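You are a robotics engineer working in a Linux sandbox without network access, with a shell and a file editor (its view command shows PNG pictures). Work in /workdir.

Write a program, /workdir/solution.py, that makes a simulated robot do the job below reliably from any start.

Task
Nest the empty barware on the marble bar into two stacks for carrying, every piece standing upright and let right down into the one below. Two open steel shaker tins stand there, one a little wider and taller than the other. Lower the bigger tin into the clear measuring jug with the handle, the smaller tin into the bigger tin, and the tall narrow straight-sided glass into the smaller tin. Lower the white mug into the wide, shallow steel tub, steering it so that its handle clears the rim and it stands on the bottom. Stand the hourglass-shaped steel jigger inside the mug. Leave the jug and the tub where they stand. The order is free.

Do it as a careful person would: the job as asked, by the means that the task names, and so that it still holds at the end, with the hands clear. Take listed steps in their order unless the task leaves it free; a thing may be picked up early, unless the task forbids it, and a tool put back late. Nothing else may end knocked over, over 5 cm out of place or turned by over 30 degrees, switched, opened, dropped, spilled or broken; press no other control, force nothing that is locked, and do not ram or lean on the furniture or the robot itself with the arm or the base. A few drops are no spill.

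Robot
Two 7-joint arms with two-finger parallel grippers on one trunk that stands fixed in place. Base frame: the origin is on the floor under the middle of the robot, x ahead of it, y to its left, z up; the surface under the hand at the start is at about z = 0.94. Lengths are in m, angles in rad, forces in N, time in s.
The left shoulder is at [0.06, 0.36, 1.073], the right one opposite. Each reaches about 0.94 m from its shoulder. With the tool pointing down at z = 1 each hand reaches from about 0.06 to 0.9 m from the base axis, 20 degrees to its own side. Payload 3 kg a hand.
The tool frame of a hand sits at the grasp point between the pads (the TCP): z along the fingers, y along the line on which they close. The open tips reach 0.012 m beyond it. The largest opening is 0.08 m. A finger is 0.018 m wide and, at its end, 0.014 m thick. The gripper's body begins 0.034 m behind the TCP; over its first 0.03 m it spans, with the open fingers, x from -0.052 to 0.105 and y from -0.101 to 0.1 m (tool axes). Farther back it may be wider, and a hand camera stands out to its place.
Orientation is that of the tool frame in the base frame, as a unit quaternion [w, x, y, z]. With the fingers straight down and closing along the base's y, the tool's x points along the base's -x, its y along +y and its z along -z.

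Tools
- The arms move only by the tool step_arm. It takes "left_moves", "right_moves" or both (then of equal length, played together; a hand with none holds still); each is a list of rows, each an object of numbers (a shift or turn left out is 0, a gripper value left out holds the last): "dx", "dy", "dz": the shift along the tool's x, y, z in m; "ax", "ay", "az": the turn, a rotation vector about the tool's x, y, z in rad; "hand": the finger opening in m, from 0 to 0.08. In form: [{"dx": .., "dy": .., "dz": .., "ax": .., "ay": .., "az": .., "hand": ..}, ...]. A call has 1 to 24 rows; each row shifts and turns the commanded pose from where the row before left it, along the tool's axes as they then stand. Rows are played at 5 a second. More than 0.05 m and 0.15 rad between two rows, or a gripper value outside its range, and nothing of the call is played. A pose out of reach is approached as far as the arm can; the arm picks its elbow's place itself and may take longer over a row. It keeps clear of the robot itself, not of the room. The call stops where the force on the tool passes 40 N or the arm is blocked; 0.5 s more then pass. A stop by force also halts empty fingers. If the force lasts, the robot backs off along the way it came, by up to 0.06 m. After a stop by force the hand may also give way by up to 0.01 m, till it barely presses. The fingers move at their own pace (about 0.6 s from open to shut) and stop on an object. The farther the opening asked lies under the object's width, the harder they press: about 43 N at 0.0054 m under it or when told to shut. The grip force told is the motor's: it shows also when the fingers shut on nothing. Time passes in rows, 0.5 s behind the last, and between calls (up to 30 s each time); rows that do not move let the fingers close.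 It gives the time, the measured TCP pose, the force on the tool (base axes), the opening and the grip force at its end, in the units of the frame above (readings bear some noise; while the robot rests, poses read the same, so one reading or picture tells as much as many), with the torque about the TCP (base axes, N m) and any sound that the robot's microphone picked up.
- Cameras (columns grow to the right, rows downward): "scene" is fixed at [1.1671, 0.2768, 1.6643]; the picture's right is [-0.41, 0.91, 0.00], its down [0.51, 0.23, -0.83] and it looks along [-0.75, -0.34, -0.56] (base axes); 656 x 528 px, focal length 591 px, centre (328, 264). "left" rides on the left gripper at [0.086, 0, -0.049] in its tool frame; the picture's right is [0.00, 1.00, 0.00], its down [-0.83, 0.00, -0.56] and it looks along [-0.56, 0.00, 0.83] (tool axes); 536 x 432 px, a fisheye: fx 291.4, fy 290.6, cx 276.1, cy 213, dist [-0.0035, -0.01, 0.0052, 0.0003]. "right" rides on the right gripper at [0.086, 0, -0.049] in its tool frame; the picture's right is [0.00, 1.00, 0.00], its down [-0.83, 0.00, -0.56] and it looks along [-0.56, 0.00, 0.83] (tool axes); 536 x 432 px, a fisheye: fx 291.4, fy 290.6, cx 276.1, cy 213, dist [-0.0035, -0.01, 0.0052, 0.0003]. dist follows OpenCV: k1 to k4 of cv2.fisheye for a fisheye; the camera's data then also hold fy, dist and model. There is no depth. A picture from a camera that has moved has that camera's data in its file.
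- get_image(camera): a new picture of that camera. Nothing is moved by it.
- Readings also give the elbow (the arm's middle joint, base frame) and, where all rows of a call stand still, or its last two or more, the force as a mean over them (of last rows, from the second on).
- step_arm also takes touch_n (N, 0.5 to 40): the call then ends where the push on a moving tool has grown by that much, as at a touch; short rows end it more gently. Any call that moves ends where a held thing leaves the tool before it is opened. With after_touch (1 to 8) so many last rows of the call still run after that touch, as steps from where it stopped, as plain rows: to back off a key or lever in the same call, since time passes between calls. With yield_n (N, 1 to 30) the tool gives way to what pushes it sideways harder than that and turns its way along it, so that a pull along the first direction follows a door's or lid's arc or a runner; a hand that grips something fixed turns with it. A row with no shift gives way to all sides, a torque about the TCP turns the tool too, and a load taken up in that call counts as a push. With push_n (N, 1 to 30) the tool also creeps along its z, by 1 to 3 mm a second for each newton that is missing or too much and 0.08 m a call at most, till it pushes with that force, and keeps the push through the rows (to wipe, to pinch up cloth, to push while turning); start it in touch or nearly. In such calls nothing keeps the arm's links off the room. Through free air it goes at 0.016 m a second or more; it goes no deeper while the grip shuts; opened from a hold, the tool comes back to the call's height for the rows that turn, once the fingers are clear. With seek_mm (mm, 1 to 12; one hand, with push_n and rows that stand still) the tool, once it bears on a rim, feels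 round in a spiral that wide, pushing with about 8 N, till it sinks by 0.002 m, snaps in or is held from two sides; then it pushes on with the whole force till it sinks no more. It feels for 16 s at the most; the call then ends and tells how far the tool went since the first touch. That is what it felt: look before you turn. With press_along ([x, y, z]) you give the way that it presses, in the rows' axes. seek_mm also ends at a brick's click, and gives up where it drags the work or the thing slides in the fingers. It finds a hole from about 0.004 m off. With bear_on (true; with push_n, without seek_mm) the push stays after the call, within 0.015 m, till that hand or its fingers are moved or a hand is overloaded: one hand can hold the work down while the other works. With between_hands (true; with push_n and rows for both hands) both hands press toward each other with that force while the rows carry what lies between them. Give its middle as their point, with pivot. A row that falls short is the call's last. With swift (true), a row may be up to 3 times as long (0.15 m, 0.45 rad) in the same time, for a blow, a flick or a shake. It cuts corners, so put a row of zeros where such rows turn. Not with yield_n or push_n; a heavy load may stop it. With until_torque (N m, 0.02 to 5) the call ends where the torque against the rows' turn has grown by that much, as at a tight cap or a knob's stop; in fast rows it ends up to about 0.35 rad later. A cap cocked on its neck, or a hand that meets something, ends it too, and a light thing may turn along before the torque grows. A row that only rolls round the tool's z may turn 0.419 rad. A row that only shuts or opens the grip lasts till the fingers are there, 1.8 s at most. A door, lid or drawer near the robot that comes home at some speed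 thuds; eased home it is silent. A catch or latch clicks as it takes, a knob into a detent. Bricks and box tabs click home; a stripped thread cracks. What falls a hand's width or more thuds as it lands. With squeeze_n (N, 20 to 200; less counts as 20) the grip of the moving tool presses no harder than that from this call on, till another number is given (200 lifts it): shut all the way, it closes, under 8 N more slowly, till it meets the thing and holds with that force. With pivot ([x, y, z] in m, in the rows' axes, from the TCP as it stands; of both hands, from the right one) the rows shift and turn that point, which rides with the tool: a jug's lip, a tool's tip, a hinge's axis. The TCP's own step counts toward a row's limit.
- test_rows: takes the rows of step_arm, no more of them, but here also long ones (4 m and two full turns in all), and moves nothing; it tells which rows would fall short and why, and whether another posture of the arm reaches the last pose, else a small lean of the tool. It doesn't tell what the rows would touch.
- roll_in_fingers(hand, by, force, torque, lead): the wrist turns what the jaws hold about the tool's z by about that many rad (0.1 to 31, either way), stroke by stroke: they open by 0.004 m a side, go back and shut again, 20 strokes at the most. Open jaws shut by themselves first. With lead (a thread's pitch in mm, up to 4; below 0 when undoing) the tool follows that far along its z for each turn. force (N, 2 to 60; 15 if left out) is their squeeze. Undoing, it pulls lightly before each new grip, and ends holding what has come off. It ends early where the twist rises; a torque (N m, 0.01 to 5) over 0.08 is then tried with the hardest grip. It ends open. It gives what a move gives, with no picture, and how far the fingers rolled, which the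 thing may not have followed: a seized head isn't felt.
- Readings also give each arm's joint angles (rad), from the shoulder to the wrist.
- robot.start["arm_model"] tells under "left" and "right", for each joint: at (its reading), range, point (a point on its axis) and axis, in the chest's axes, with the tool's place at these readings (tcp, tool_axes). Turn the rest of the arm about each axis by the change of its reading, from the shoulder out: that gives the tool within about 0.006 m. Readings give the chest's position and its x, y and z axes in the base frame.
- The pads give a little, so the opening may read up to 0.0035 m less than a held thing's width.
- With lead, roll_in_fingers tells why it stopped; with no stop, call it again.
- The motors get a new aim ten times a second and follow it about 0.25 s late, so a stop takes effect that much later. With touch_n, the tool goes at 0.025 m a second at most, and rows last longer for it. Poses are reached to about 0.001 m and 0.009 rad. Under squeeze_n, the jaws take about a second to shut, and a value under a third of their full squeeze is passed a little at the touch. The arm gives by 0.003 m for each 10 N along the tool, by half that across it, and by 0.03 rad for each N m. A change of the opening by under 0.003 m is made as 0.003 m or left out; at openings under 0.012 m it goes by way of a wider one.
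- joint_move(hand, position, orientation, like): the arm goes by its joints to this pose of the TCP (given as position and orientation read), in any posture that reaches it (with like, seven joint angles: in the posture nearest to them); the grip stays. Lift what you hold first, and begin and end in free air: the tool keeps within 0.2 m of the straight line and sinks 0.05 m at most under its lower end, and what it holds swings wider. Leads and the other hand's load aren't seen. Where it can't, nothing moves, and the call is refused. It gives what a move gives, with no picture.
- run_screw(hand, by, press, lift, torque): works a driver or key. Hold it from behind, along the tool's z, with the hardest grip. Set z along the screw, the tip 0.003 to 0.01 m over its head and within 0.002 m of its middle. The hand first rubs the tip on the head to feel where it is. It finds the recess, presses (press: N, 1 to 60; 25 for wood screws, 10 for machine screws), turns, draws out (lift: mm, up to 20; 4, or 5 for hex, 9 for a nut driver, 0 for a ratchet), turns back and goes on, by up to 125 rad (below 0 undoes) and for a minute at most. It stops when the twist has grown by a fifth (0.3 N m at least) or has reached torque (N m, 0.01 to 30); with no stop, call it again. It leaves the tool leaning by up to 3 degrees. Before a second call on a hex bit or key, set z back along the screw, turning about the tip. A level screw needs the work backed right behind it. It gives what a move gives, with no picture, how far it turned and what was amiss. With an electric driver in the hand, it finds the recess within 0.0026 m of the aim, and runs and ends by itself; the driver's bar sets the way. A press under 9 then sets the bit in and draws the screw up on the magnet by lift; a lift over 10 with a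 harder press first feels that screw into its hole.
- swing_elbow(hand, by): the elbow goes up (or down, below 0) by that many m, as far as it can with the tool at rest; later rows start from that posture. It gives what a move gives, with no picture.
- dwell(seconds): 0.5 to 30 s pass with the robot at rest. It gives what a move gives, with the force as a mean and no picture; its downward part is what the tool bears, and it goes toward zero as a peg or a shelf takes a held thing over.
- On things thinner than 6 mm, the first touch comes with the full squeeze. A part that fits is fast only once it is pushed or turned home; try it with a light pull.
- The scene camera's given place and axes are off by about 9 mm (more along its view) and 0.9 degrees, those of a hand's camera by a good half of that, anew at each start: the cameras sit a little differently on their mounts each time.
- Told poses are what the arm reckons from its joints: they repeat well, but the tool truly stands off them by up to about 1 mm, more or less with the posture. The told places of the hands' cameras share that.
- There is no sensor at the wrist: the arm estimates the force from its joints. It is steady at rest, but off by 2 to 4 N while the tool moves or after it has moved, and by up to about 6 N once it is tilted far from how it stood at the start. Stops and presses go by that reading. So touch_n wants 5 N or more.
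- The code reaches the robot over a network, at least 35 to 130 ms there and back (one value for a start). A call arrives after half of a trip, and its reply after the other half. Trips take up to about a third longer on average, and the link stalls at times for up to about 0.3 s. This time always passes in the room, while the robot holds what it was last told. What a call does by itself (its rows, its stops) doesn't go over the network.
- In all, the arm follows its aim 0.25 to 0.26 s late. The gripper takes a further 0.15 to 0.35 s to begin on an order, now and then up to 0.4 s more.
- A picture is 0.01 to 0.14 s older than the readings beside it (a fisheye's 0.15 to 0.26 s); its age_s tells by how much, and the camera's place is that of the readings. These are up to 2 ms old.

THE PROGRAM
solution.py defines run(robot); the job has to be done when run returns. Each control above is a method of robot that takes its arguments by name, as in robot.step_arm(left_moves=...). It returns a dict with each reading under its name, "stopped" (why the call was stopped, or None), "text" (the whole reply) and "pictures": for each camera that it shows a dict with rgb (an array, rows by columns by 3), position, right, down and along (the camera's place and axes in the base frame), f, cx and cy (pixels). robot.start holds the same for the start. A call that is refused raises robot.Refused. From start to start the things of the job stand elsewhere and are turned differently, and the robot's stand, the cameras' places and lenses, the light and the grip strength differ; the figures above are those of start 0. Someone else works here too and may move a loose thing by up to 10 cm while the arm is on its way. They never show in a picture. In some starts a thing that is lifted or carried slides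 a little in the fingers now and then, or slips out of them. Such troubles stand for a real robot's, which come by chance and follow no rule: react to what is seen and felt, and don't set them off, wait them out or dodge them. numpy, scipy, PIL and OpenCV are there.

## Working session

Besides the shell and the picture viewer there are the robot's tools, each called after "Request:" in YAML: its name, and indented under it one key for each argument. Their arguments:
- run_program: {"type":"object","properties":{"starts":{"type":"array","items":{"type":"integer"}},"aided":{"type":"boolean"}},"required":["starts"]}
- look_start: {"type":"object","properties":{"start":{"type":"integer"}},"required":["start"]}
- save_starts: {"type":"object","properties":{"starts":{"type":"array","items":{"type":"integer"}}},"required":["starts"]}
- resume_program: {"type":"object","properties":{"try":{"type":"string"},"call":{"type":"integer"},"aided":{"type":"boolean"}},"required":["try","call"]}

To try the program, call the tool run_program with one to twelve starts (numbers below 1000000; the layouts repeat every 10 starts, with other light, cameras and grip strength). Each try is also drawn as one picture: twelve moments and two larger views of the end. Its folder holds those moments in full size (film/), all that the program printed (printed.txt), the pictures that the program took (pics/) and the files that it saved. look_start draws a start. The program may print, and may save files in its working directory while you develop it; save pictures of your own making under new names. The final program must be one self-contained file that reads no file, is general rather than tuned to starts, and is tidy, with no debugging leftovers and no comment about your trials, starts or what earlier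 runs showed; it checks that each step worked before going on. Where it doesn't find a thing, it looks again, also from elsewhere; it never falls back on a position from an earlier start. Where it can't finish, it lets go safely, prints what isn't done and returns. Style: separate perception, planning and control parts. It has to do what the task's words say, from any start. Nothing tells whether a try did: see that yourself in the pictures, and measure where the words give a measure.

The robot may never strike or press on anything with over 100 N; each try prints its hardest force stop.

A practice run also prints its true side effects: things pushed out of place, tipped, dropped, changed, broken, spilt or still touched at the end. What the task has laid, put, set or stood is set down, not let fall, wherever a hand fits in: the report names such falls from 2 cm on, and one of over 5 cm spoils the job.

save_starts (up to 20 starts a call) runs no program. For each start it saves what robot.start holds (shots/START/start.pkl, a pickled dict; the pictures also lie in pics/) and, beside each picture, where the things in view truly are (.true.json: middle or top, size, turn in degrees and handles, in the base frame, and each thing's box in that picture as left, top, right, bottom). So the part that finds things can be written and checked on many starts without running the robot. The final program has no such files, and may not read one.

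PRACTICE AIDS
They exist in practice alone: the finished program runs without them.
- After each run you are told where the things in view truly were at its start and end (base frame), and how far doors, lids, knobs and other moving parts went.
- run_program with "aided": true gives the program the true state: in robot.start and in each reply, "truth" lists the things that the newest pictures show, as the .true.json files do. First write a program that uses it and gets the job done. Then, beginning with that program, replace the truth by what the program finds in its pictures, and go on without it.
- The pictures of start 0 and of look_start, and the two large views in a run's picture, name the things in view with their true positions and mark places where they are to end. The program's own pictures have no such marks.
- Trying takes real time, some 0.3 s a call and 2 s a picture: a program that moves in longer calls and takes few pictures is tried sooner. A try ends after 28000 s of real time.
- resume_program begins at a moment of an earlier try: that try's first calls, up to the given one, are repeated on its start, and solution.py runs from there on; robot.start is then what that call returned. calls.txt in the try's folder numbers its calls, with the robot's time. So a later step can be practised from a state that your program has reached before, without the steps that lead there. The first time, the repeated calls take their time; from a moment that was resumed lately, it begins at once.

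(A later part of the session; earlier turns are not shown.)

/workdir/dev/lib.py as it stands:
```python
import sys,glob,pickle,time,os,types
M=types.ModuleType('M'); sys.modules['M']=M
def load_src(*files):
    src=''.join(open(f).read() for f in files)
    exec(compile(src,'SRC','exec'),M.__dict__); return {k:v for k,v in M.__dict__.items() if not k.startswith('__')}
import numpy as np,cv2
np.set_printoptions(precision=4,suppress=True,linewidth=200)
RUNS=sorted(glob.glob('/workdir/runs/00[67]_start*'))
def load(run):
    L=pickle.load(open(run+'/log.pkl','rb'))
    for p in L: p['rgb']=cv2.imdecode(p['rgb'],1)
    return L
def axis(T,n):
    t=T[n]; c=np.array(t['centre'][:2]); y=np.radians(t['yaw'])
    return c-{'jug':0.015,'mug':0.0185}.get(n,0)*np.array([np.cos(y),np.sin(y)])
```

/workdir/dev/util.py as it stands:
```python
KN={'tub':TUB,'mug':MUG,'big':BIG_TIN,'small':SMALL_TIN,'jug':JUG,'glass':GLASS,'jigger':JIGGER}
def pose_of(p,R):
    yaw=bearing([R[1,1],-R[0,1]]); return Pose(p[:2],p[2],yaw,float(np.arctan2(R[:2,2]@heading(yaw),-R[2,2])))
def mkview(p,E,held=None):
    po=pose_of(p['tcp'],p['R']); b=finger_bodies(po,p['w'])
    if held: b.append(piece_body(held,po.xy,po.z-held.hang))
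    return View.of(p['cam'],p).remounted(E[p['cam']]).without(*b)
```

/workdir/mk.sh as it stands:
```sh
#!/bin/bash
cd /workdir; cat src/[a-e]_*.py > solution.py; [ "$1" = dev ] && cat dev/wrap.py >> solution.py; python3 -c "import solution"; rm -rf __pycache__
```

```bash
cd /workdir && ./mk.sh && awk 'length>120{print FILENAME": "FNR": "length}' solution.py; python3 - <<'EOF'
import ast,re,collections
s=open('solution.py').read(); t=ast.parse(s)
names=set()
for n in ast.walk(t):
    if isinstance(n,(ast.FunctionDef,ast.ClassDef)): names.add(n.name)
    elif isinstance(n,ast.Name) and isinstance(n.ctx,ast.Store): names.add(n.id)
    elif isinstance(n,ast.alias): names.add(n.asname or n.name)
    elif isinstance(n,ast.arg): names.add(n.arg)
    elif isinstance(n,ast.Attribute) and isinstance(n.ctx,ast.Store): names.add(n.attr)
c=collections.Counter(re.findall(r'\w+',s)); print('unused',[n for n in names if c[n]<2]); print(len(s.splitlines()),'lines'); print(re.findall(r'.*(?:truth|open\(|pickle|trial|debug).*',s))
EOF
cd dev; grep -n -E 'joint angles|swing|joint_move' mock.py | head -5; timeout 500 python3 mock.py 10 0 0.02 | tail -3; cd ..; rm -rf old/src_v3; cp -r src old/src_v3; md5sum solution.py
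```

```text
unused ['OTHER']
1399 lines
[]
35:    def joint_move(s,hand,position,orientation,like):
TypeError: cl() missing 1 required positional argument: 'span'

0.02 {'crash': 10}
010e027302c1fb2b9f210b43d3e26f7e  solution.py
```

```bash
cd /workdir && sed -i '/^OTHER = /d' src/a_head.py && ./mk.sh && grep -n -E 'def cl|span|elbow' dev/mock.py; sed -n 1,42p dev/mock.py | cut -c1-220
```

```text
43:def cl(self,hand,piece,span): B.W[piece.kind]=piece; _c(self,hand,piece,span)
48:def near(v,p,pcs=None,span=0.02,expected=0):
49:    w=B.W[p.kind]; return w if type(w)==type(p) and distance(w.xy,p.xy)<span and not B.bad(2) else None
"""Kinematic stand-in with stubbed perception and injected faults: finds crashes and endless loops."""
from lib import *
import io,contextlib,traceback,json
from base import NAMES
globals().update(load_src(*sorted(glob.glob('../src/[a-e]_*.py')),'util.py'))
S=pickle.load(open('stock.pkl','rb'))
class Refused(Exception): pass
class Bot:
    Refused=Refused
    def __init__(s,n,rng,p):
        s.start=pickle.load(open(f'../shots/{n}/start.pkl','rb')); s.r=dict(s.start); s.rng=rng; s.p=p; s.n=0; T={}
        for f in glob.glob(f'../shots/{n}/**/*.true.json',recursive=True):
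            j=json.load(open(f)); T.update({NAMES[t['name']]:t for t in (j['things'] if isinstance(j,dict) else j) if t['name'] in NAMES})
        s.W={KN[m]:Piece(KN[m],axis(T,m),turn=np.radians(T[m]['yaw']) if KN[m].handle else None) for m in KN}
    def bad(s,k=1): return s.rng.random()<s.p*k
    def out(s,**k): s.n+=1; assert s.n<20000; return {**s.r,'stopped':None,**k}
    def step_arm(s,touch_n=None,**mv):
        if s.bad(0.1): raise Refused('x')
        for name,rows in mv.items():
            h=name[:-6]; assert 1<=len(rows)<=24; p=np.array(s.r[h+'_position']); R=Rotation.from_quat(np.roll(s.r[h+'_orientation'],-1)); stop=s.n>40 and s.bad(0.5)
            for r in rows[:len(rows)//2 if stop else None]:
                json.dumps(r); v=np.array([r.get(k,0) for k in ROW_KEYS]); assert np.linalg.norm(v[:3])<=0.05 and np.linalg.norm(v[3:])<=0.15,v
                p=p+R.apply(v[:3]); R=R*Rotation.from_rotvec(v[3:])
                if 'hand' in r:
                    w=r['hand']; near=[q for q in J[0].pieces.values() if q.kind in HOLDER and not q.nested and distance(q.xy,p[:2])<(0.08 if isinstance(q,Fallen) else 0.01) and p[2]<q.top+0.003]
                    if near and w==(0.08 if near[0].kind.from_inside else 0) and not s.bad(2): w=near[0].kind.held_opening-0.004*s.bad(3)
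                    s.r[h+'_width']=w
            s.r[h+'_position']=list(p); s.r[h+'_orientation']=list(np.roll(R.as_quat(),1))
            if J[0].grip and J[0].load.profile and s.rng.random()<0.12:
                s.W[J[0].load]=Fallen(J[0].load,J[0].grip.pose.xy+s.rng.normal(0,0.04,2),turn=s.rng.uniform(0,6.28)); s.r[h+'_width']=0; return s.out(stopped='left')
            if stop: return s.out(stopped='force')
        return s.out()
    def test_rows(s,**mv):
        assert all(len(r)<=24 for r in mv.values()); return s.out(text='no' if s.bad(4) else 'every row is in reach')
    def joint_move(s,hand,position,orientation,like):
        json.dumps([position,orientation,like]); s.r[hand+'_position']=position; s.r[hand+'_orientation']=orientation; return s.out()
    def dwell(s,seconds): return s.out()
    def get_image(s,camera): return s.out()
J=[0]; _i=Job.__init__
def init(self,r): J[0]=self; _i(self,r)
Job.__init__=init
_c=Job.check_left
```

```bash
cd /workdir/dev && sed -i 's/def cl(self,hand,piece,span): B.W\[piece.kind\]=piece; _c(self,hand,piece,span)/def cl(self,hand,piece): B.W[piece.kind]=piece; _c(self,hand,piece)/; s/    def dwell(s,seconds): return s.out()/&\n    def swing_elbow(s,hand,by): json.dumps(by); return s.out()/' mock.py && timeout 550 python3 mock.py 10 0 0.02 | tail -3; cd ..; rm -rf old/src_v3; cp -r src old/src_v3; md5sum solution.py
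```

```text
0.0 {'ok': 10, 'held': 0}
0.02 {'ok': 5, 'held': 0, 'cannot': 4, 'undone': 1}
21dd119aebb83204170dba2b33886983  solution.py
```

Request:
run_program:
  starts: [110,111,112,113,114,115,116,117,118,119]

```text
start 110: the program ran to its end; ended at 252 s after 146 calls; force stops 0; side effects: none; picture: runs/029_start110/film.png
truly, at the start (base frame, m): extra large spare shaker tin middle [0.418, 0.056, 0.997], turned 61.0 degrees; measuring jug middle [0.378, -0.126, 1.012], turned -173.0 degrees; shaker tin middle [0.735, -0.045, 0.99], turned -38.0 degrees; tall spoon glass middle [0.363, 0.288, 1.015], turned 15.0 degrees; mug middle [0.416, -0.284, 0.987], turned 54.0 degrees; steel ice tub middle [0.638, -0.282, 0.976], turned 166.0 degrees; steel jigger middle [0.658, 0.1, 0.992], turned -35.0 degrees; steel ice tongs middle [0.571, -0.485, 0.951], turned -82.0 degrees; steel pourer middle [0.927, 0.053, 1.257], turned -88.0 degrees; white flip lid middle [0.933, -0.097, 1.123], turned to -0.0 degrees (shut 0.0, open 165.0)
truly, at the end (base frame, m): extra large spare shaker tin middle [0.393, -0.123, 1.001], turned 62.0 degrees; measuring jug middle [0.378, -0.126, 1.012], turned -173.0 degrees; shaker tin middle [0.393, -0.122, 0.999], turned -28.0 degrees; tall spoon glass middle [0.393, -0.122, 1.043], turned -26.0 degrees; mug middle [0.636, -0.291, 0.991], turned 9.0 degrees; steel ice tub middle [0.638, -0.282, 0.976], turned 166.0 degrees; steel jigger middle [0.615, -0.294, 1.003], turned -67.0 degrees; coaster middle [0.44, -0.58, 0.943], turned -78.0 degrees
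truly, parts that move: white flip lid turns from 0 (shut) to 165 (open) degrees: -0 at the start, -0 to -0 on the way, -0 at the end
Both stacks are nested.

start 111: the program ran to its end; ended at 246 s after 148 calls; force stops 0; side effects: none; picture: runs/029_start111/film.png
truly, at the start (base frame, m): extra large spare shaker tin middle [0.232, 0.043, 0.997], turned 122.0 degrees; measuring jug middle [0.435, -0.072, 1.012], turned -101.0 degrees; shaker tin middle [0.617, 0.177, 0.99], turned -84.0 degrees; tall spoon glass middle [0.408, 0.422, 1.015], turned -160.0 degrees; mug middle [0.244, -0.377, 0.987], turned 35.0 degrees; steel ice tub middle [0.634, -0.158, 0.976], turned 148.0 degrees; steel jigger middle [0.513, 0.135, 0.992], turned -139.0 degrees; steel pourer middle [0.877, 0.103, 1.257], turned -88.0 degrees
truly, at the end (base frame, m): extra large spare shaker tin middle [0.437, -0.058, 1.001], turned 136.0 degrees; measuring jug middle [0.435, -0.072, 1.012], turned -101.0 degrees; shaker tin middle [0.438, -0.059, 0.999], turned -114.0 degrees; tall spoon glass middle [0.439, -0.058, 1.043], turned 142.0 degrees; mug middle [0.633, -0.161, 0.991], turned 61.0 degrees; steel ice tub middle [0.634, -0.158, 0.976], turned 148.0 degrees; steel jigger middle [0.623, -0.178, 1.003], turned -157.0 degrees; coaster middle [0.39, -0.53, 0.943], turned -78.0 degrees; bar spoon middle [0.514, 0.518, 0.945], turned -86.0 degrees
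truly, parts that move: white flip lid turns from 0 (shut) to 165 (open) degrees: -0 at the start, -0 to -0 on the way, -0 at the end
Both stacks are nested.

start 112: the program ran to its end; ended at 252 s after 147 calls; force stops 0; side effects: none; picture: runs/029_start112/film.png
truly, at the start (base frame, m): extra large spare shaker tin middle [0.505, -0.014, 0.997], turned -160.0 degrees; measuring jug middle [0.351, 0.039, 1.012], turned -89.0 degrees; shaker tin middle [0.642, 0.289, 0.99], turned -106.0 degrees; tall spoon glass middle [0.47, 0.275, 1.015], turned -142.0 degrees; mug middle [0.399, -0.205, 0.987], turned 58.0 degrees; steel ice tub middle [0.623, -0.216, 0.976], turned -174.0 degrees; steel jigger middle [0.656, -0.078, 0.992], turned -97.0 degrees; steel ice tongs middle [0.66, -0.423, 0.951], turned -82.0 degrees; coaster middle [0.49, -0.43, 0.943], turned -78.0 degrees
truly, at the end (base frame, m): extra large spare shaker tin middle [0.35, 0.054, 1.001], turned -128.0 degrees; measuring jug middle [0.351, 0.039, 1.012], turned -89.0 degrees; shaker tin middle [0.35, 0.053, 0.999], turned -146.0 degrees; tall spoon glass middle [0.35, 0.053, 1.043], turned -177.0 degrees; mug middle [0.622, -0.218, 0.991], turned 50.0 degrees; steel ice tub middle [0.623, -0.216, 0.976], turned -174.0 degrees; steel jigger middle [0.611, -0.232, 1.003], turned -109.0 degrees; coaster middle [0.49, -0.43, 0.943], turned -78.0 degrees
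truly, parts that move: white flip lid turns from 0 (shut) to 165 (open) degrees: -0 at the start, -0 to -0 on the way, -0 at the end
Both stacks are nested.

start 113: the program ran to its end; ended at 320 s after 183 calls; force stops 0; side effects: none; picture: runs/029_start113/film.png
truly, at the start (base frame, m): extra large spare shaker tin middle [0.533, 0.157, 0.997], turned -84.0 degrees; measuring jug middle [0.507, -0.098, 1.012], turned -20.0 degrees; shaker tin middle [0.719, 0.262, 0.99], turned 84.0 degrees; tall spoon glass middle [0.366, 0.135, 1.015], turned 84.0 degrees; mug middle [0.325, -0.276, 0.987], turned 180.0 degrees; steel ice tub middle [0.717, -0.272, 0.976], turned 6.0 degrees; steel jigger middle [0.779, 0.106, 0.992], turned 70.0 degrees
truly, at the end (base frame, m): extra large spare shaker tin middle [0.494, -0.093, 1.001], turned -111.0 degrees; measuring jug middle [0.507, -0.098, 1.012], turned -20.0 degrees; shaker tin middle [0.494, -0.092, 0.999], turned 47.0 degrees; tall spoon glass middle [0.494, -0.092, 1.043], turned 74.0 degrees; mug middle [0.72, -0.272, 0.991], turned 171.0 degrees; steel ice tub middle [0.717, -0.272, 0.976], turned 6.0 degrees; steel jigger middle [0.737, -0.276, 1.003], turned 29.0 degrees; coaster middle [0.49, -0.53, 0.943], turned -78.0 degrees
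truly, parts that move: white flip lid turns from 0 (shut) to 165 (open) degrees: -0 at the start, -0 to -0 on the way, -0 at the end; coaster drawer slides from 0 (shut) to 330 (open) mm: 0 at the start, 0 to 0 on the way, 0 at the end
bigger tin: the bigger tin is not seen where it was; looking again
Both stacks are nested.

start 114: the program ran to its end; ended at 251 s after 146 calls; force stops 0; side effects: none; picture: runs/029_start114/film.png
truly, at the start (base frame, m): extra large spare shaker tin middle [0.309, 0.047, 0.997], turned -24.0 degrees; measuring jug middle [0.406, -0.193, 1.012], turned -96.0 degrees; shaker tin middle [0.685, -0.108, 0.99], turned 97.0 degrees; tall spoon glass middle [0.266, 0.211, 1.015], turned -148.0 degrees; mug middle [0.242, -0.288, 0.987], turned 19.0 degrees; steel ice tub middle [0.593, -0.278, 0.976], turned 1.0 degrees; steel jigger middle [0.577, -0.139, 0.992], turned -75.0 degrees; steel pourer middle [0.877, 0.103, 1.257], turned -88.0 degrees
truly, at the end (base frame, m): extra large spare shaker tin middle [0.407, -0.178, 1.001], turned -55.0 degrees; measuring jug middle [0.406, -0.193, 1.012], turned -96.0 degrees; shaker tin middle [0.406, -0.179, 0.999], turned 103.0 degrees; tall spoon glass middle [0.407, -0.178, 1.043], turned -169.0 degrees; mug middle [0.59, -0.279, 0.991], turned 1.0 degrees; steel ice tub middle [0.593, -0.278, 0.976], turned 1.0 degrees; steel jigger middle [0.57, -0.28, 1.003], turned -119.0 degrees; coaster middle [0.39, -0.53, 0.943], turned -78.0 degrees; steel ice tongs middle [0.56, -0.522, 0.951], turned -82.0 degrees
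truly, parts that move: white flip lid turns from 0 (shut) to 165 (open) degrees: -0 at the start, -0 to -0 on the way, -0 at the end
Both stacks are nested.

start 115: the program ran to its end; ended at 241 s after 145 calls; force stops 0; side effects: none; picture: runs/029_start115/film.png
truly, at the start (base frame, m): extra large spare shaker tin middle [0.339, 0.169, 0.997], turned 157.0 degrees; measuring jug middle [0.401, -0.134, 1.012], turned -26.0 degrees; shaker tin middle [0.653, -0.02, 0.99], turned 86.0 degrees; tall spoon glass middle [0.388, 0.304, 1.015], turned -108.0 degrees; mug middle [0.424, -0.309, 0.987], turned 129.0 degrees; steel ice tub middle [0.675, -0.326, 0.976], turned 173.0 degrees; steel jigger middle [0.677, -0.133, 0.992], turned -84.0 degrees
truly, at the end (base frame, m): extra large spare shaker tin middle [0.39, -0.127, 1.001], turned 132.0 degrees; measuring jug middle [0.401, -0.134, 1.012], turned -26.0 degrees; shaker tin middle [0.39, -0.126, 0.999], turned 91.0 degrees; tall spoon glass middle [0.389, -0.125, 1.043], turned -160.0 degrees; mug middle [0.676, -0.327, 0.991], turned 128.0 degrees; steel ice tub middle [0.675, -0.326, 0.976], turned 173.0 degrees; steel jigger middle [0.685, -0.342, 1.003], turned -102.0 degrees; coaster middle [0.44, -0.68, 0.943], turned -78.0 degrees
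truly, parts that move: white flip lid turns from 0 (shut) to 165 (open) degrees: -0 at the start, -0 to -0 on the way, -0 at the end; kitchen scale tare button slides from 0 (shut) to 2 (open) mm: -0 at the start, -0 to -0 on the way, -0 at the end; coaster drawer slides from 0 (shut) to 330 (open) mm: 0 at the start, 0 to 0 on the way, 0 at the end
Both stacks are nested.

start 116: the program ran to its end; ended at 261 s after 158 calls; force stops 0; side effects: none; picture: runs/029_start116/film.png
truly, at the start (base frame, m): extra large spare shaker tin middle [0.386, 0.397, 0.997], turned -121.0 degrees; measuring jug middle [0.306, 0.099, 1.012], turned 136.0 degrees; shaker tin middle [0.578, 0.243, 0.99], turned -107.0 degrees; tall spoon glass middle [0.401, 0.277, 1.015], turned -105.0 degrees; mug middle [0.285, -0.224, 0.987], turned -82.0 degrees; steel ice tub middle [0.642, -0.154, 0.976], turned 162.0 degrees; steel jigger middle [0.599, 0.036, 0.992], turned 175.0 degrees; bar spoon middle [0.514, 0.518, 0.945], turned -86.0 degrees; steel pourer middle [0.877, 0.103, 1.257], turned -88.0 degrees
truly, at the end (base frame, m): extra large spare shaker tin middle [0.314, 0.088, 1.001], turned -98.0 degrees; measuring jug middle [0.306, 0.099, 1.012], turned 135.0 degrees; shaker tin middle [0.314, 0.089, 0.999], turned -148.0 degrees; tall spoon glass middle [0.314, 0.088, 1.043], turned -139.0 degrees; mug middle [0.643, -0.154, 0.991], turned -97.0 degrees; steel ice tub middle [0.642, -0.154, 0.976], turned 162.0 degrees; steel jigger middle [0.645, -0.137, 1.003], turned 154.0 degrees; coaster middle [0.39, -0.53, 0.943], turned -78.0 degrees; bar spoon middle [0.514, 0.518, 0.945], turned -86.0 degrees
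truly, parts that move: white flip lid turns from 0 (shut) to 165 (open) degrees: -0 at the start, -0 to -0 on the way, -0 at the end; linen drawer slides from 0 (shut) to 330 (open) mm: 0 at the start, 0 to 0 on the way, 0 at the end
smaller tin: the smaller tin is not seen where it was; looking again
Both stacks are nested.

start 117: the program ran to its end; ended at 265 s after 158 calls; force stops 0; side effects: none; picture: runs/029_start117/film.png
truly, at the start (base frame, m): extra large spare shaker tin middle [0.384, 0.38, 0.997], turned -103.0 degrees; measuring jug middle [0.463, -0.002, 1.012], turned 146.0 degrees; shaker tin middle [0.649, 0.074, 0.99], turned -2.0 degrees; tall spoon glass middle [0.365, 0.169, 1.015], turned -20.0 degrees; mug middle [0.395, -0.33, 0.987], turned 58.0 degrees; steel ice tub middle [0.78, -0.179, 0.976], turned 29.0 degrees; steel jigger middle [0.63, -0.055, 0.992], turned 78.0 degrees; steel ice tongs middle [0.66, -0.4, 0.951], turned -82.0 degrees
truly, at the end (base frame, m): extra large spare shaker tin middle [0.473, -0.01, 1.001], turned -148.0 degrees; measuring jug middle [0.463, -0.002, 1.012], turned 146.0 degrees; shaker tin middle [0.472, -0.01, 0.999], turned -14.0 degrees; tall spoon glass middle [0.473, -0.009, 1.043], turned -30.0 degrees; mug middle [0.779, -0.181, 0.991], turned 70.0 degrees; steel ice tub middle [0.78, -0.179, 0.976], turned 29.0 degrees; steel jigger middle [0.776, -0.203, 1.003], turned 63.0 degrees; coaster middle [0.49, -0.53, 0.943], turned -78.0 degrees
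truly, parts that move: white flip lid turns from 0 (shut) to 165 (open) degrees: -0 at the start, -0 to -0 on the way, -0 at the end
smaller tin: the smaller tin is not seen where it was; looking again
Both stacks are nested.

start 118: the program ran to its end; ended at 265 s after 152 calls; force stops 0; side effects: none; picture: runs/029_start118/film.png
truly, at the start (base frame, m): extra large spare shaker tin middle [0.467, 0.323, 0.997], turned -26.0 degrees; measuring jug middle [0.377, -0.092, 1.012], turned 81.0 degrees; shaker tin middle [0.648, 0.223, 0.99], turned 61.0 degrees; tall spoon glass middle [0.343, 0.341, 1.015], turned -145.0 degrees; mug middle [0.431, -0.372, 0.987], turned 124.0 degrees; steel ice tub middle [0.628, -0.13, 0.976], turned 50.0 degrees; steel jigger middle [0.787, 0.103, 0.992], turned -150.0 degrees
truly, at the end (base frame, m): extra large spare shaker tin middle [0.376, -0.107, 1.001], turned -121.0 degrees; measuring jug middle [0.377, -0.092, 1.012], turned 81.0 degrees; shaker tin middle [0.377, -0.108, 0.999], turned 18.0 degrees; tall spoon glass middle [0.377, -0.107, 1.043], turned 164.0 degrees; mug middle [0.63, -0.133, 0.991], turned 150.0 degrees; steel ice tub middle [0.628, -0.13, 0.976], turned 50.0 degrees; steel jigger middle [0.643, -0.151, 1.003], turned -169.0 degrees; coaster middle [0.49, -0.53, 0.943], turned -78.0 degrees
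truly, parts that move: white flip lid turns from 0 (shut) to 165 (open) degrees: -0 at the start, -0 to -0 on the way, -0 at the end
Both stacks are nested.

start 119: the program ran to its end; ended at 457 s after 267 calls; force stops 0; side effects: none; picture: runs/029_start119/film.png
truly, at the start (base frame, m): extra large spare shaker tin middle [0.484, 0.147, 0.997], turned 109.0 degrees; measuring jug middle [0.424, -0.214, 1.012], turned 64.0 degrees; shaker tin middle [0.66, -0.182, 0.99], turned 88.0 degrees; tall spoon glass middle [0.579, 0.361, 1.015], turned 68.0 degrees; mug middle [0.422, -0.415, 0.987], turned -130.0 degrees; steel ice tub middle [0.836, -0.419, 0.976], turned -37.0 degrees; steel jigger middle [0.786, 0.019, 0.992], turned 160.0 degrees; steel ice tongs middle [0.668, -0.485, 0.951], turned -82.0 degrees; coaster middle [0.54, -0.58, 0.943], turned -78.0 degrees
truly, at the end (base frame, m): extra large spare shaker tin middle [0.417, -0.226, 1.001], turned 79.0 degrees; measuring jug middle [0.424, -0.214, 1.012], turned 64.0 degrees; shaker tin middle [0.416, -0.226, 0.999], turned 92.0 degrees; tall spoon glass middle [0.417, -0.225, 1.043], turned 10.0 degrees; mug middle [0.839, -0.417, 0.991], turned -120.0 degrees; steel ice tub middle [0.836, -0.419, 0.976], turned -37.0 degrees; steel jigger middle [0.85, -0.4, 1.003], turned -141.0 degrees; coaster middle [0.54, -0.58, 0.943], turned -78.0 degrees
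truly, parts that move: white flip lid turns from 0 (shut) to 165 (open) degrees: -0 at the start, -0 to -0 on the way, -0 at the end; coaster drawer slides from 0 (shut) to 330 (open) mm: 0 at the start, 0 to 0 on the way, 0 at the end
mug: the mug is not seen where it was; looking again
jigger: stopped in row 21 (right hand): the held thing left the tool; the commanded pose is now the measured one; looking again
Both stacks are nested.
```

```bash
cd /workdir && md5sum solution.py && wc -l solution.py && ls runs | tail -15 && ls runs/029_start119
```

```text
21dd119aebb83204170dba2b33886983  solution.py
1398 solution.py
026_start87
026_start88
026_start89
027_start4
028_start4
029_start110
029_start111
029_start112
029_start113
029_start114
029_start115
029_start116
029_start117
029_start118
029_start119
calls.txt
film
film.png
pics
printed.txt
solution.py
```

```bash
cd /workdir && sed -n 1,520p solution.py
```

```text
"""Nest the barware into two stacks: tins and glass into the jug, mug and jigger into the tub.

The hand cameras survey the bar and are calibrated on its pattern. Each piece is found by its
rim, a ring of known size at a known height. The tins and the mug are too wide for the jaws and
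leave no room for a finger outside once nested, so they are held by spreading the fingers in
their mouths; the glass and the jigger are gripped from outside. Each is lowered until it bears.
A piece that is moved or slips from the fingers is looked for again, and stood up if it fell over.
"""
from collections import Counter
from contextlib import suppress
from dataclasses import dataclass, replace
from itertools import chain, combinations, islice, product
from typing import NamedTuple

import cv2
import numpy as np
from scipy.ndimage import distance_transform_edt, gaussian_filter1d
from scipy.optimize import differential_evolution, least_squares
from scipy.spatial.transform import Rotation

# ---------------------------------------------------------------------------------------------
# The robot and the barware
# ---------------------------------------------------------------------------------------------

BAR_Z = 0.94
HANDS = ("left", "right")
SIDE = {"left": 1.0, "right": -1.0}
FULL_OPENING = 0.08
FINGER_TIP = 0.012               # beyond the grasp point
FINGER_ROOT = 0.034              # behind the grasp point


class Cues(NamedTuple):
    """Weights of what makes a rim stand out in a picture."""
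    edge: float                  # any contour along it
    line: float                  # a light line; a dark one if below 0
    tint: float = 0.0            # less yellow inside than outside
    shade: float = 0.0           # darker inside than outside


@dataclass(frozen=True)
class Kind:
    """Shape and look of a piece, and how it is held and seated."""
    name: str
    radius: float                # of the rim
    height: float
    handle: float = 0.0          # from the axis to the end of the handle
    spout: float = 0.0           # bulge of the rim opposite the handle
    cues: Cues = Cues(0.35, 0.35, 0.3)
    nested_cues: Cues = Cues(0.45, 0.55)
    seat: float = 0.0            # height of its foot above the bar once nested
    from_inside: bool = False    # held by spreading the fingers in its mouth
    free_opening: float = 0.0    # opening with which the fingers pass its rim
    held_opening: float = 0.0    # opening at which the fingers stop on it
    grip_depth: float = 0.0      # of the grasp point under the rim
    profile: tuple = ()          # heights and radii of its rings, if the jaws can take it lying

    @property
    def extent(self):
        return max(self.radius + 0.002, self.handle)

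    @property
    def hang(self):
        """From the grasp point down to the foot."""
        return self.height - self.grip_depth

    @property
    def end_grip(self):
        """How far from an end it is taken when it lies."""
        return np.clip(self.grip_depth, 0.005, 0.012)


JUG = Kind("measuring jug", 0.059, 0.145, handle=0.102, spout=0.0115, cues=Cues(0.3, 0.5, 0.2))
TUB = Kind("tub", 0.077, 0.072)
BIG_TIN = Kind("bigger tin", 0.0438, 0.113, seat=0.004,
               from_inside=True, free_opening=0.030, held_opening=0.0545, grip_depth=0.001)
SMALL_TIN = Kind("smaller tin", 0.039, 0.101, seat=0.008,
                 from_inside=True, free_opening=0.022, held_opening=0.0465, grip_depth=0.0)
GLASS = Kind("tall glass", 0.033, 0.150, cues=Cues(0.35, -0.55, 0.15), nested_cues=Cues(0.5, -0.55),
             seat=0.027, free_opening=0.080, held_opening=0.066, grip_depth=0.020,
             profile=((0.0, 0.030), (0.010, 0.030), (0.150, 0.034)))
MUG = Kind("mug", 0.038, 0.095, handle=0.077, seat=0.004,
           from_inside=True, free_opening=0.018, held_opening=0.042, grip_depth=0.002)
JIGGER = Kind("jigger", 0.0225, 0.104, cues=Cues(0.35, 0.2, 0.45), nested_cues=Cues(0.5, 0.0, shade=0.5),
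              seat=0.011, free_opening=0.070, held_opening=0.044, grip_depth=0.001,
              profile=((0.0, 0.021), (0.046, 0.009), (0.104, 0.023)))
KINDS = (TUB, JUG, MUG, BIG_TIN, SMALL_TIN, GLASS, JIGGER)
HOLDER = {BIG_TIN: JUG, SMALL_TIN: BIG_TIN, MUG: TUB, JIGGER: MUG, GLASS: SMALL_TIN}
AIM = {**HOLDER, GLASS: BIG_TIN}  # the tins share an axis, and the held glass veils the inner one


@dataclass(frozen=True)
class Piece:
    """Where a piece stands."""
    kind: Kind
    xy: np.ndarray
    nested: bool = False
    turn: float = None           # bearing of its handle

    @property
    def foot(self):
        return BAR_Z + self.kind.seat * self.nested

    @property
    def top(self):
        return self.foot + self.kind.height

    @property
    def extent(self):
        return self.kind.extent

    @property
    def stack(self):
        """The kind that stands on the bar in its place."""
        kind = self.kind
        while self.nested and kind in HOLDER:
            kind = HOLDER[kind]
        return kind

    @property
    def in_place(self):
        return self.stack not in HOLDER

    def rim_radius(self, angle):
        if self.turn is None:
            return np.full(np.shape(angle), self.kind.radius)
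        from_spout = (angle - self.turn) % (2 * np.pi) - np.pi
        return self.kind.radius + self.kind.spout * np.exp(-0.5 * (from_spout / 0.21) ** 2)

    def beyond(self, offsets):
        """How far places, given as complex offsets from its middle, lie outside its rim."""
        return np.abs(offsets) - self.rim_radius(np.angle(offsets))

    def rim(self):
        angles = np.radians(np.arange(0, 360, 6))
        return self.xy + heading(angles) * self.rim_radius(angles)[:, None]

    def body(self):
        """A convex point set that encloses it, less its handle."""
        return np.vstack([at_height(self.rim(), z) for z in (self.foot, self.top)])

    def crest(self):
        """Points along the rim and along the top of the handle."""
        points = at_height(self.rim(), self.top)
        if self.turn is None:
            return points
        spine = np.outer(np.linspace(self.kind.radius, self.kind.handle, 5), heading(self.turn))
        sides = [self.xy + spine + side * heading(self.turn + np.pi / 2) for side in (-0.01, 0.01)]
        return np.vstack([points, at_height(np.vstack(sides), self.top - 0.008)])


class Fallen(Piece):
    """A piece that lies on its side: xy is its middle, turn the bearing of its mouth."""

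    @property
    def top(self):
        return BAR_Z + 2 * self.kind.radius

    @property
    def extent(self):
        return np.hypot(self.kind.height / 2, self.kind.radius)

    def axis(self, heights):
        """Points on its axis, so far from its foot."""
        along = np.multiply.outer(np.subtract(heights, self.kind.height / 2), heading(self.turn))
        return at_height(self.xy + along, BAR_Z + self.kind.radius)

    def surface(self, heights, angles, proud=0.0):
        """Points on its wall or proud of it, so far from its foot and so far round from the top to its left."""
        heights, angles = np.broadcast_arrays(heights, angles)
        outward = at_height(np.multiply.outer(np.sin(angles), heading(self.turn + np.pi / 2)), np.cos(angles))
        return self.axis(heights) + (np.interp(heights, *zip(*self.kind.profile)) + proud)[..., None] * outward

    def beyond(self, offsets):
        local = offsets * np.exp(-1j * self.turn)
        radius = np.interp(local.real + self.kind.height / 2, *zip(*self.kind.profile))
        return np.maximum(np.abs(local.imag) - radius, np.abs(local.real) - self.kind.height / 2)

    def crest(self):
        return self.surface(np.linspace(0, self.kind.height, 9)[:, None], np.linspace(-1.6, 1.6, 7)).reshape(-1, 3)

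    def body(self):
        return self.crest()

    def moved(self, by):
        """The piece shifted in x and y and turned by these three amounts."""
        return replace(self, xy=self.xy + by[:2], turn=self.turn + by[2])

    def reversed(self):
        return replace(self, turn=self.turn + np.pi)

    def upright(self):
        """The piece once it is tipped up over the edge of its foot."""
        return Piece(self.kind, self.axis(-self.kind.radius)[:2])


class Pose(NamedTuple):
    """A pose of the tool: the camera lies behind the heading yaw, the fingers lean toward it."""
    xy: np.ndarray
    z: float
    yaw: float
    lean: float = 0.0

    @property
    def position(self):
        return at_height(self.xy, self.z)

    @property
    def axes(self):
        return Rotation.from_euler("ZY", [self.yaw, np.pi - self.lean]).as_matrix()

    def at(self, z):
        return self._replace(z=z)


class Setback(Exception):
    """A step did not go as planned."""


def heading(angle):
    return np.stack([np.cos(angle), np.sin(angle)], axis=-1)


def bearing(vector):
    return float(np.arctan2(vector[1], vector[0]))


def distance(a, b):
    return np.linalg.norm(np.asarray(a) - np.asarray(b), axis=-1)


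def at_height(xy, z):
    xy = np.asarray(xy, float)
    return np.concatenate([xy, np.broadcast_to(z, xy.shape[:-1])[..., None]], axis=-1)


# ---------------------------------------------------------------------------------------------
# Perception
# ---------------------------------------------------------------------------------------------

LENS_FIELD = 1.02                # rad from the optical axis within which the lens gives a picture
BODY_BELOW = 0.58                # rad under the optical axis from which the gripper fills it
SURVEY_SCORE = 0.37              # least score of the smallest rim in the survey; a longer one needs less
CLOSE_SCORE = 0.40               # least score of a rim seen from close by
FALLEN_SCORE = 0.62              # least score of a piece that lies on its side
EXPECTED_BONUS = 0.12            # added to the score at the place where a rim is expected


@dataclass(frozen=True)
class Grid:
    """A level raster in the base frame: rows run along x, columns along y."""
    origin: np.ndarray
    shape: tuple
    step: float

    @classmethod
    def around(cls, centre, span, step):
        half = np.ceil(np.broadcast_to(span, 2) / step).astype(int)
        return cls(np.asarray(centre) - half * step, tuple(2 * half + 1), step)

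    @classmethod
    def over_bar(cls, step):
        return cls.around((0.57, 0.0), (0.48, 0.70), step)

    def xy(self, index=None):
        if index is None:
            index = np.moveaxis(np.indices(self.shape), 0, -1)
        return self.origin + np.asarray(index) * self.step

    def index(self, xy):
        cells = np.rint((np.asarray(xy) - self.origin) / self.step).astype(int)
        return np.clip(cells, 0, np.array(self.shape) - 1)


@dataclass(frozen=True)
class View:
    """A picture from a hand's fisheye camera, with the camera's pose."""
    hand: str
    rgb: np.ndarray
    clear: np.ndarray            # 1 where neither the gripper nor its load hides the room
    position: np.ndarray
    axes: np.ndarray             # columns: right, down, along
    focal: np.ndarray
    centre: np.ndarray
    distortion: np.ndarray

    @classmethod
    def of(cls, hand, picture):
        rgb = np.asarray(picture["rgb"], np.float32)
        axes = np.column_stack([picture["right"], picture["down"], picture["along"]])
        focal = np.array([picture["f"], picture["fy"]])
        centre = np.array([picture["cx"], picture["cy"]]) - 0.5
        clear = np.zeros(rgb.shape[:2], np.uint8)
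        cv2.circle(clear, np.rint(centre).astype(int), int(LENS_FIELD * focal[0]), 1, -1)
        clear[int(centre[1] + BODY_BELOW * focal[1]):] = 0
        return cls(hand, rgb, clear, np.asarray(picture["position"], float),
                   Rotation.from_matrix(axes).as_matrix(), focal, centre, np.asarray(picture["dist"]))

    def remounted(self, error):
        """The same view, with the mount's error (shift and turn, in camera axes) taken in."""
        return replace(self, position=self.position + self.axes @ error[:3],
                       axes=self.axes @ Rotation.from_rotvec(error[3:]).as_matrix())

    def without(self, *bodies):
        """The same view, with the outlines of these convex point sets marked as hidden."""
        hidden = np.zeros_like(self.clear)
        for points in bodies:
            cv2.fillConvexPoly(hidden, cv2.convexHull(self.project(points).astype(np.int32)), 1)
        return replace(self, clear=self.clear & (1 - cv2.dilate(hidden, np.ones((5, 5), np.uint8))))

    def project(self, points):
        local = (points - self.position) @ self.axes
        across = np.maximum(np.hypot(local[..., 0], local[..., 1]), 1e-9)
        angle = np.arctan2(across, local[..., 2])
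        bent = angle * np.polyval([*self.distortion[::-1], 1.0], angle ** 2)
        return self.centre + self.focal * local[..., :2] * (bent / across)[..., None]

    def sample(self, points):
        """The colours at a 2-D array of points, and which of the points are in sight."""
        pixels = self.project(points).astype(np.float32)
        colours = cv2.remap(self.rgb, pixels, None, cv2.INTER_CUBIC, borderMode=cv2.BORDER_REPLICATE)
        return np.maximum(colours, 0.0), cv2.remap(self.clear, pixels, None, cv2.INTER_NEAREST)

    def steepness(self, points):
        """Cosine of the angle between the vertical and the lines of sight to these points."""
        return (self.position[2] - points[..., 2]) / distance(points, self.position)

    def cast(self, rays, z):
        """Where rays, given in camera axes, meet the level plane at z."""
        rays = rays @ self.axes.T
        return self.position[:2] + rays[:, :2] * ((z - self.position[2]) / rays[:, 2:])


def finger_bodies(pose, opening):
    """Convex point sets that enclose the fingers."""
    tip = np.array(list(product((-0.011, 0.011), (-0.001, 0.016), (-0.008, 0.014))))
    root = np.vstack([tip[::2], list(product((-0.013, 0.013), (0.0, 0.030), (-0.036, -0.018)))])
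    return [pose.position + ((part + [0.0, opening / 2, 0.0]) * [1.0, side, 1.0]) @ pose.axes.T
            for part in (tip, root) for side in (-1, 1)]


def unveiled(views, pieces):
    """The views less what these pieces hide in them."""
    return [view.without(*(piece.body() for piece in pieces)) for view in views]


def blur(image, sigma):
    return cv2.GaussianBlur(image, (0, 0), sigma)


def marble_features(view):
    """Marks in the bar's pattern: their rough places, their rays and their descriptors."""
    grid = Grid.around(view.position[:2], 0.36, 0.0012)
    colours, seen = view.sample(at_height(grid.xy(), BAR_Z))
    shade = np.log(colours.mean(axis=2) + 10.0)
    pattern = np.clip(128 + 170 * (shade - blur(shade, 12)), 0, 255).astype(np.uint8)
    keys, descriptors = cv2.SIFT_create(1500).detectAndCompute(
        pattern, cv2.erode(seen, np.ones((15, 15), np.uint8)))
    xy = grid.xy(np.reshape([key.pt[::-1] for key in keys], (-1, 2)))
    return xy, (at_height(xy, BAR_Z) - view.position) @ view.axes, descriptors


def match_marble(views):
    """For each pair of overlapping views, the rays that meet the same marks on the bar."""
    features = [marble_features(view) for view in views]
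    matcher, pairs = cv2.BFMatcher(), []
    for i, j in combinations(range(len(views)), 2):
        (xy_i, rays_i, marks_i), (xy_j, rays_j, marks_j) = features[i], features[j]
        if distance(views[i].position, views[j].position) > 0.36 or min(len(xy_i), len(xy_j)) < 20:
            continue
        found = [(best.queryIdx, best.trainIdx) for best, second in matcher.knnMatch(marks_i, marks_j, k=2)
                 if best.distance < 0.75 * second.distance]
        a, b = np.array(found, int).reshape(-1, 2).T
        near = np.flatnonzero(distance(xy_i[a], xy_j[b]) < 0.06)
        if len(near) >= 12:
            near = near[::1 + len(near) // 80]
            pairs.append((i, j, rays_i[a[near]], rays_j[b[near]]))
    return pairs


def calibrate(views):
    """The mounting error of each hand's camera that makes all views agree on the bar's pattern."""
    pairs = match_marble(views)
    spread = np.tile([0.005] * 3 + [0.01] * 3, 2)

    def misfit(errors):
        fixed = [view.remounted(errors.reshape(2, 6)[HANDS.index(view.hand)]) for view in views]
        gaps = [fixed[i].cast(a, BAR_Z) - fixed[j].cast(b, BAR_Z) for i, j, a, b in pairs]
        return np.concatenate([*(1000 * gap.ravel() for gap in gaps), 0.3 * errors / spread])

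    errors = np.zeros(12)
    for loss, scale in (("soft_l1", 2.0), ("cauchy", 0.7)):
        errors = least_squares(misfit, errors, loss=loss, f_scale=scale, x_scale=spread).x
    return dict(zip(HANDS, errors.reshape(2, 6)))


def slope(image):
    """The gradient as a complex field."""
    return (cv2.Sobel(image, -1, 0, 1) + 1j * cv2.Sobel(image, -1, 1, 0)) / 8


def soft_unit(field, power, floor):
    """The field scaled so that faint contours count about as much as strong ones."""
    return field / np.sqrt(power + floor ** 2)


def rim_evidence(colours, cues, sigma):
    """Three complex fields: contours and lines (by twice their normal's angle), and steps."""
    logs = np.log(colours + 8.0)
    shade = blur(logs.mean(axis=2), sigma)
    lighter = slope(shade)
    yellower = slope(blur(logs @ np.float32([0.5, 0.5, -1.0]), 1.3 * sigma))
    power = np.abs(lighter) ** 2
    edge = lighter ** 2 / (0.7 * blur(power, 2.0) + 0.3 * power + 0.01 ** 2)

    xx, yy, xy = (cv2.Sobel(shade, -1, *order, scale=0.25) for order in ((0, 2), (2, 0), (1, 1)))
    ridge = yy - xx - 2j * xy
    ridge_power = np.abs(ridge) ** 2
    line = soft_unit(ridge, (blur(ridge_power, 3.0) + ridge_power) / 2, 0.005) * (cues.line * (xx + yy) < 0)

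    step = (cues.tint * soft_unit(yellower, np.abs(yellower) ** 2, 0.012)
            + cues.shade * soft_unit(lighter, power, 0.04))
    return np.stack([cues.edge * edge, cues.line * line, step])


def correlate(field, kernel):
    """At each cell, the real inner product of a complex kernel with the field around it."""
    return sum(cv2.filter2D(part(field).astype(np.float32), -1, part(kernel).astype(np.float32),
                            borderType=cv2.BORDER_CONSTANT) for part in (np.real, np.imag))


class Plane:
    """What several views show in a level plane; each counts the more, the steeper it looks down."""

    def __init__(self, views, grid, z, cues, flattest):
        self.grid = grid
        self.evidence = np.zeros((3, *grid.shape), np.complex64)
        self.weight = np.zeros(grid.shape, np.float32)
        points = at_height(grid.xy(), z)
        for view in views:
            span = 2.2 * (view.position[2] - z)
            low, high = grid.index(view.position[:2] - span), grid.index(view.position[:2] + span) + 1
            part = np.s_[low[0]:high[0], low[1]:high[1]]
            colours, seen = view.sample(points[part])
            weight = cv2.erode(seen, np.ones((7, 7), np.uint8)) * np.clip(
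                (view.steepness(points[part]) - flattest) / 0.3, 0.0, 1.0).astype(np.float32)
            self.evidence[(..., *part)] += weight * rim_evidence(colours, cues, max(0.001 / grid.step, 0.66))
            self.weight[part] += weight

    @classmethod
    def of_rim(cls, views, piece, grid):
        return cls(views, grid, piece.top, piece.kind.nested_cues if piece.nested else piece.kind.cues, 0.42)

    def scores(self, piece, doubt=0.15, width=0.0006):
        """How well this piece's outline fits with its middle at each cell; less where little is seen."""
        beyond = piece.beyond(Grid.around((0, 0), piece.extent + 0.005, self.grid.step).xy() @ [1, 1j])
        normal = np.exp(1j * np.angle(slope(beyond)))

        def band(sigma, outward=0.0):
            weights = np.exp(-0.5 * ((beyond - outward) / sigma) ** 2)
            return weights / weights.sum()

        wide = band(width + 0.0006)
        kernels = wide * normal ** 2, band(width) * normal ** 2, band(width, 0.0012) * normal
        return sum(map(correlate, self.evidence, kernels)) / (correlate(self.weight, wide) + doubt)

    def best(self, scores, bias):
        """The highest biased score and its place, finer than the grid."""
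        biased = (scores + bias)[1:-1, 1:-1]
        i, j = np.add(np.unravel_index(biased.argmax(), biased.shape), 1)
        shift = [np.clip((after - before) / max(4 * at - 2 * (before + after), 1e-6), -1.0, 1.0)
                 for before, at, after in (scores[i - 1:i + 2, j], scores[i, j - 1:j + 2])]
        return float(biased.max()), self.grid.xy(np.add((i, j), shift))

    def taken(self, piece, pieces):
        """Cells where this piece cannot stand, as another stack stands there."""
        xy = self.grid.xy()
        return sum(distance(xy, other.xy) < 0.8 * (piece.kind.radius + other.kind.radius)
                   for other in pieces.values() if other.stack is not piece.stack)


def handle_bearing(views, piece):
    """The way that a handle points: opposite the spout, or where a pale bar joins the body."""
    turns = np.radians(np.arange(0, 360, 4))
    if piece.kind.spout:
        plane = Plane.of_rim(views, piece, Grid.around(piece.xy, piece.extent, 0.001))
        middle = distance(plane.grid.xy(), piece.xy) < 0.003
        return turns[np.argmax([plane.scores(replace(piece, turn=turn))[middle].max() for turn in turns])]
    radii = np.linspace(piece.kind.radius + 0.010, piece.kind.handle - 0.010, 8)
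    points = at_height(piece.xy + heading(turns)[:, None] * radii[:, None], piece.top - 0.018)
    paleness, count = np.zeros(len(turns)), np.ones(len(turns))
    for view in unveiled(views, [piece]):
        colours, seen = view.sample(points)
        seen = (seen > 0) & (view.steepness(points) > 0.65)
        if seen.any():
            pale = np.log(colours.min(axis=2) + 8.0)
            paleness += (seen * np.clip(pale - np.median(pale[seen]), -1.0, 1.5)).sum(axis=1)
            count += seen.sum(axis=1)
    narrow, wide = (gaussian_filter1d(paleness / count, sigma, mode="wrap") for sigma in (1.0, 4.0))
    return turns[np.argmax(narrow - 0.8 * wide)]


def with_handle(views, piece):
    """The piece with the bearing of its handle, if it has one."""
    return replace(piece, turn=handle_bearing(views, piece)) if piece.kind.handle else piece


def find_on_bar(views, kind, pieces):
    """The piece of this kind that stands anywhere on the bar, clear of the others; or None."""
    piece = Piece(kind, np.zeros(2))
    plane = Plane.of_rim(views, piece, Grid.over_bar(0.0015))
    score, xy = plane.best(plane.scores(piece, doubt=0.5), -plane.taken(piece, pieces))
    return Piece(kind, xy) if score >= SURVEY_SCORE * np.sqrt(JIGGER.radius / kind.radius) else None


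def find_near(views, piece, pieces, span, expected=0.0):
    """The piece within span of where it is thought to be, favouring the expected span; or None."""
    plane = Plane.of_rim(views, piece, Grid.around(piece.xy, span + piece.extent + 0.005, 0.001))
    away = distance(plane.grid.xy(), piece.xy)
    bias = EXPECTED_BONUS * (away < expected) - (away > span) - plane.taken(piece, pieces)
```

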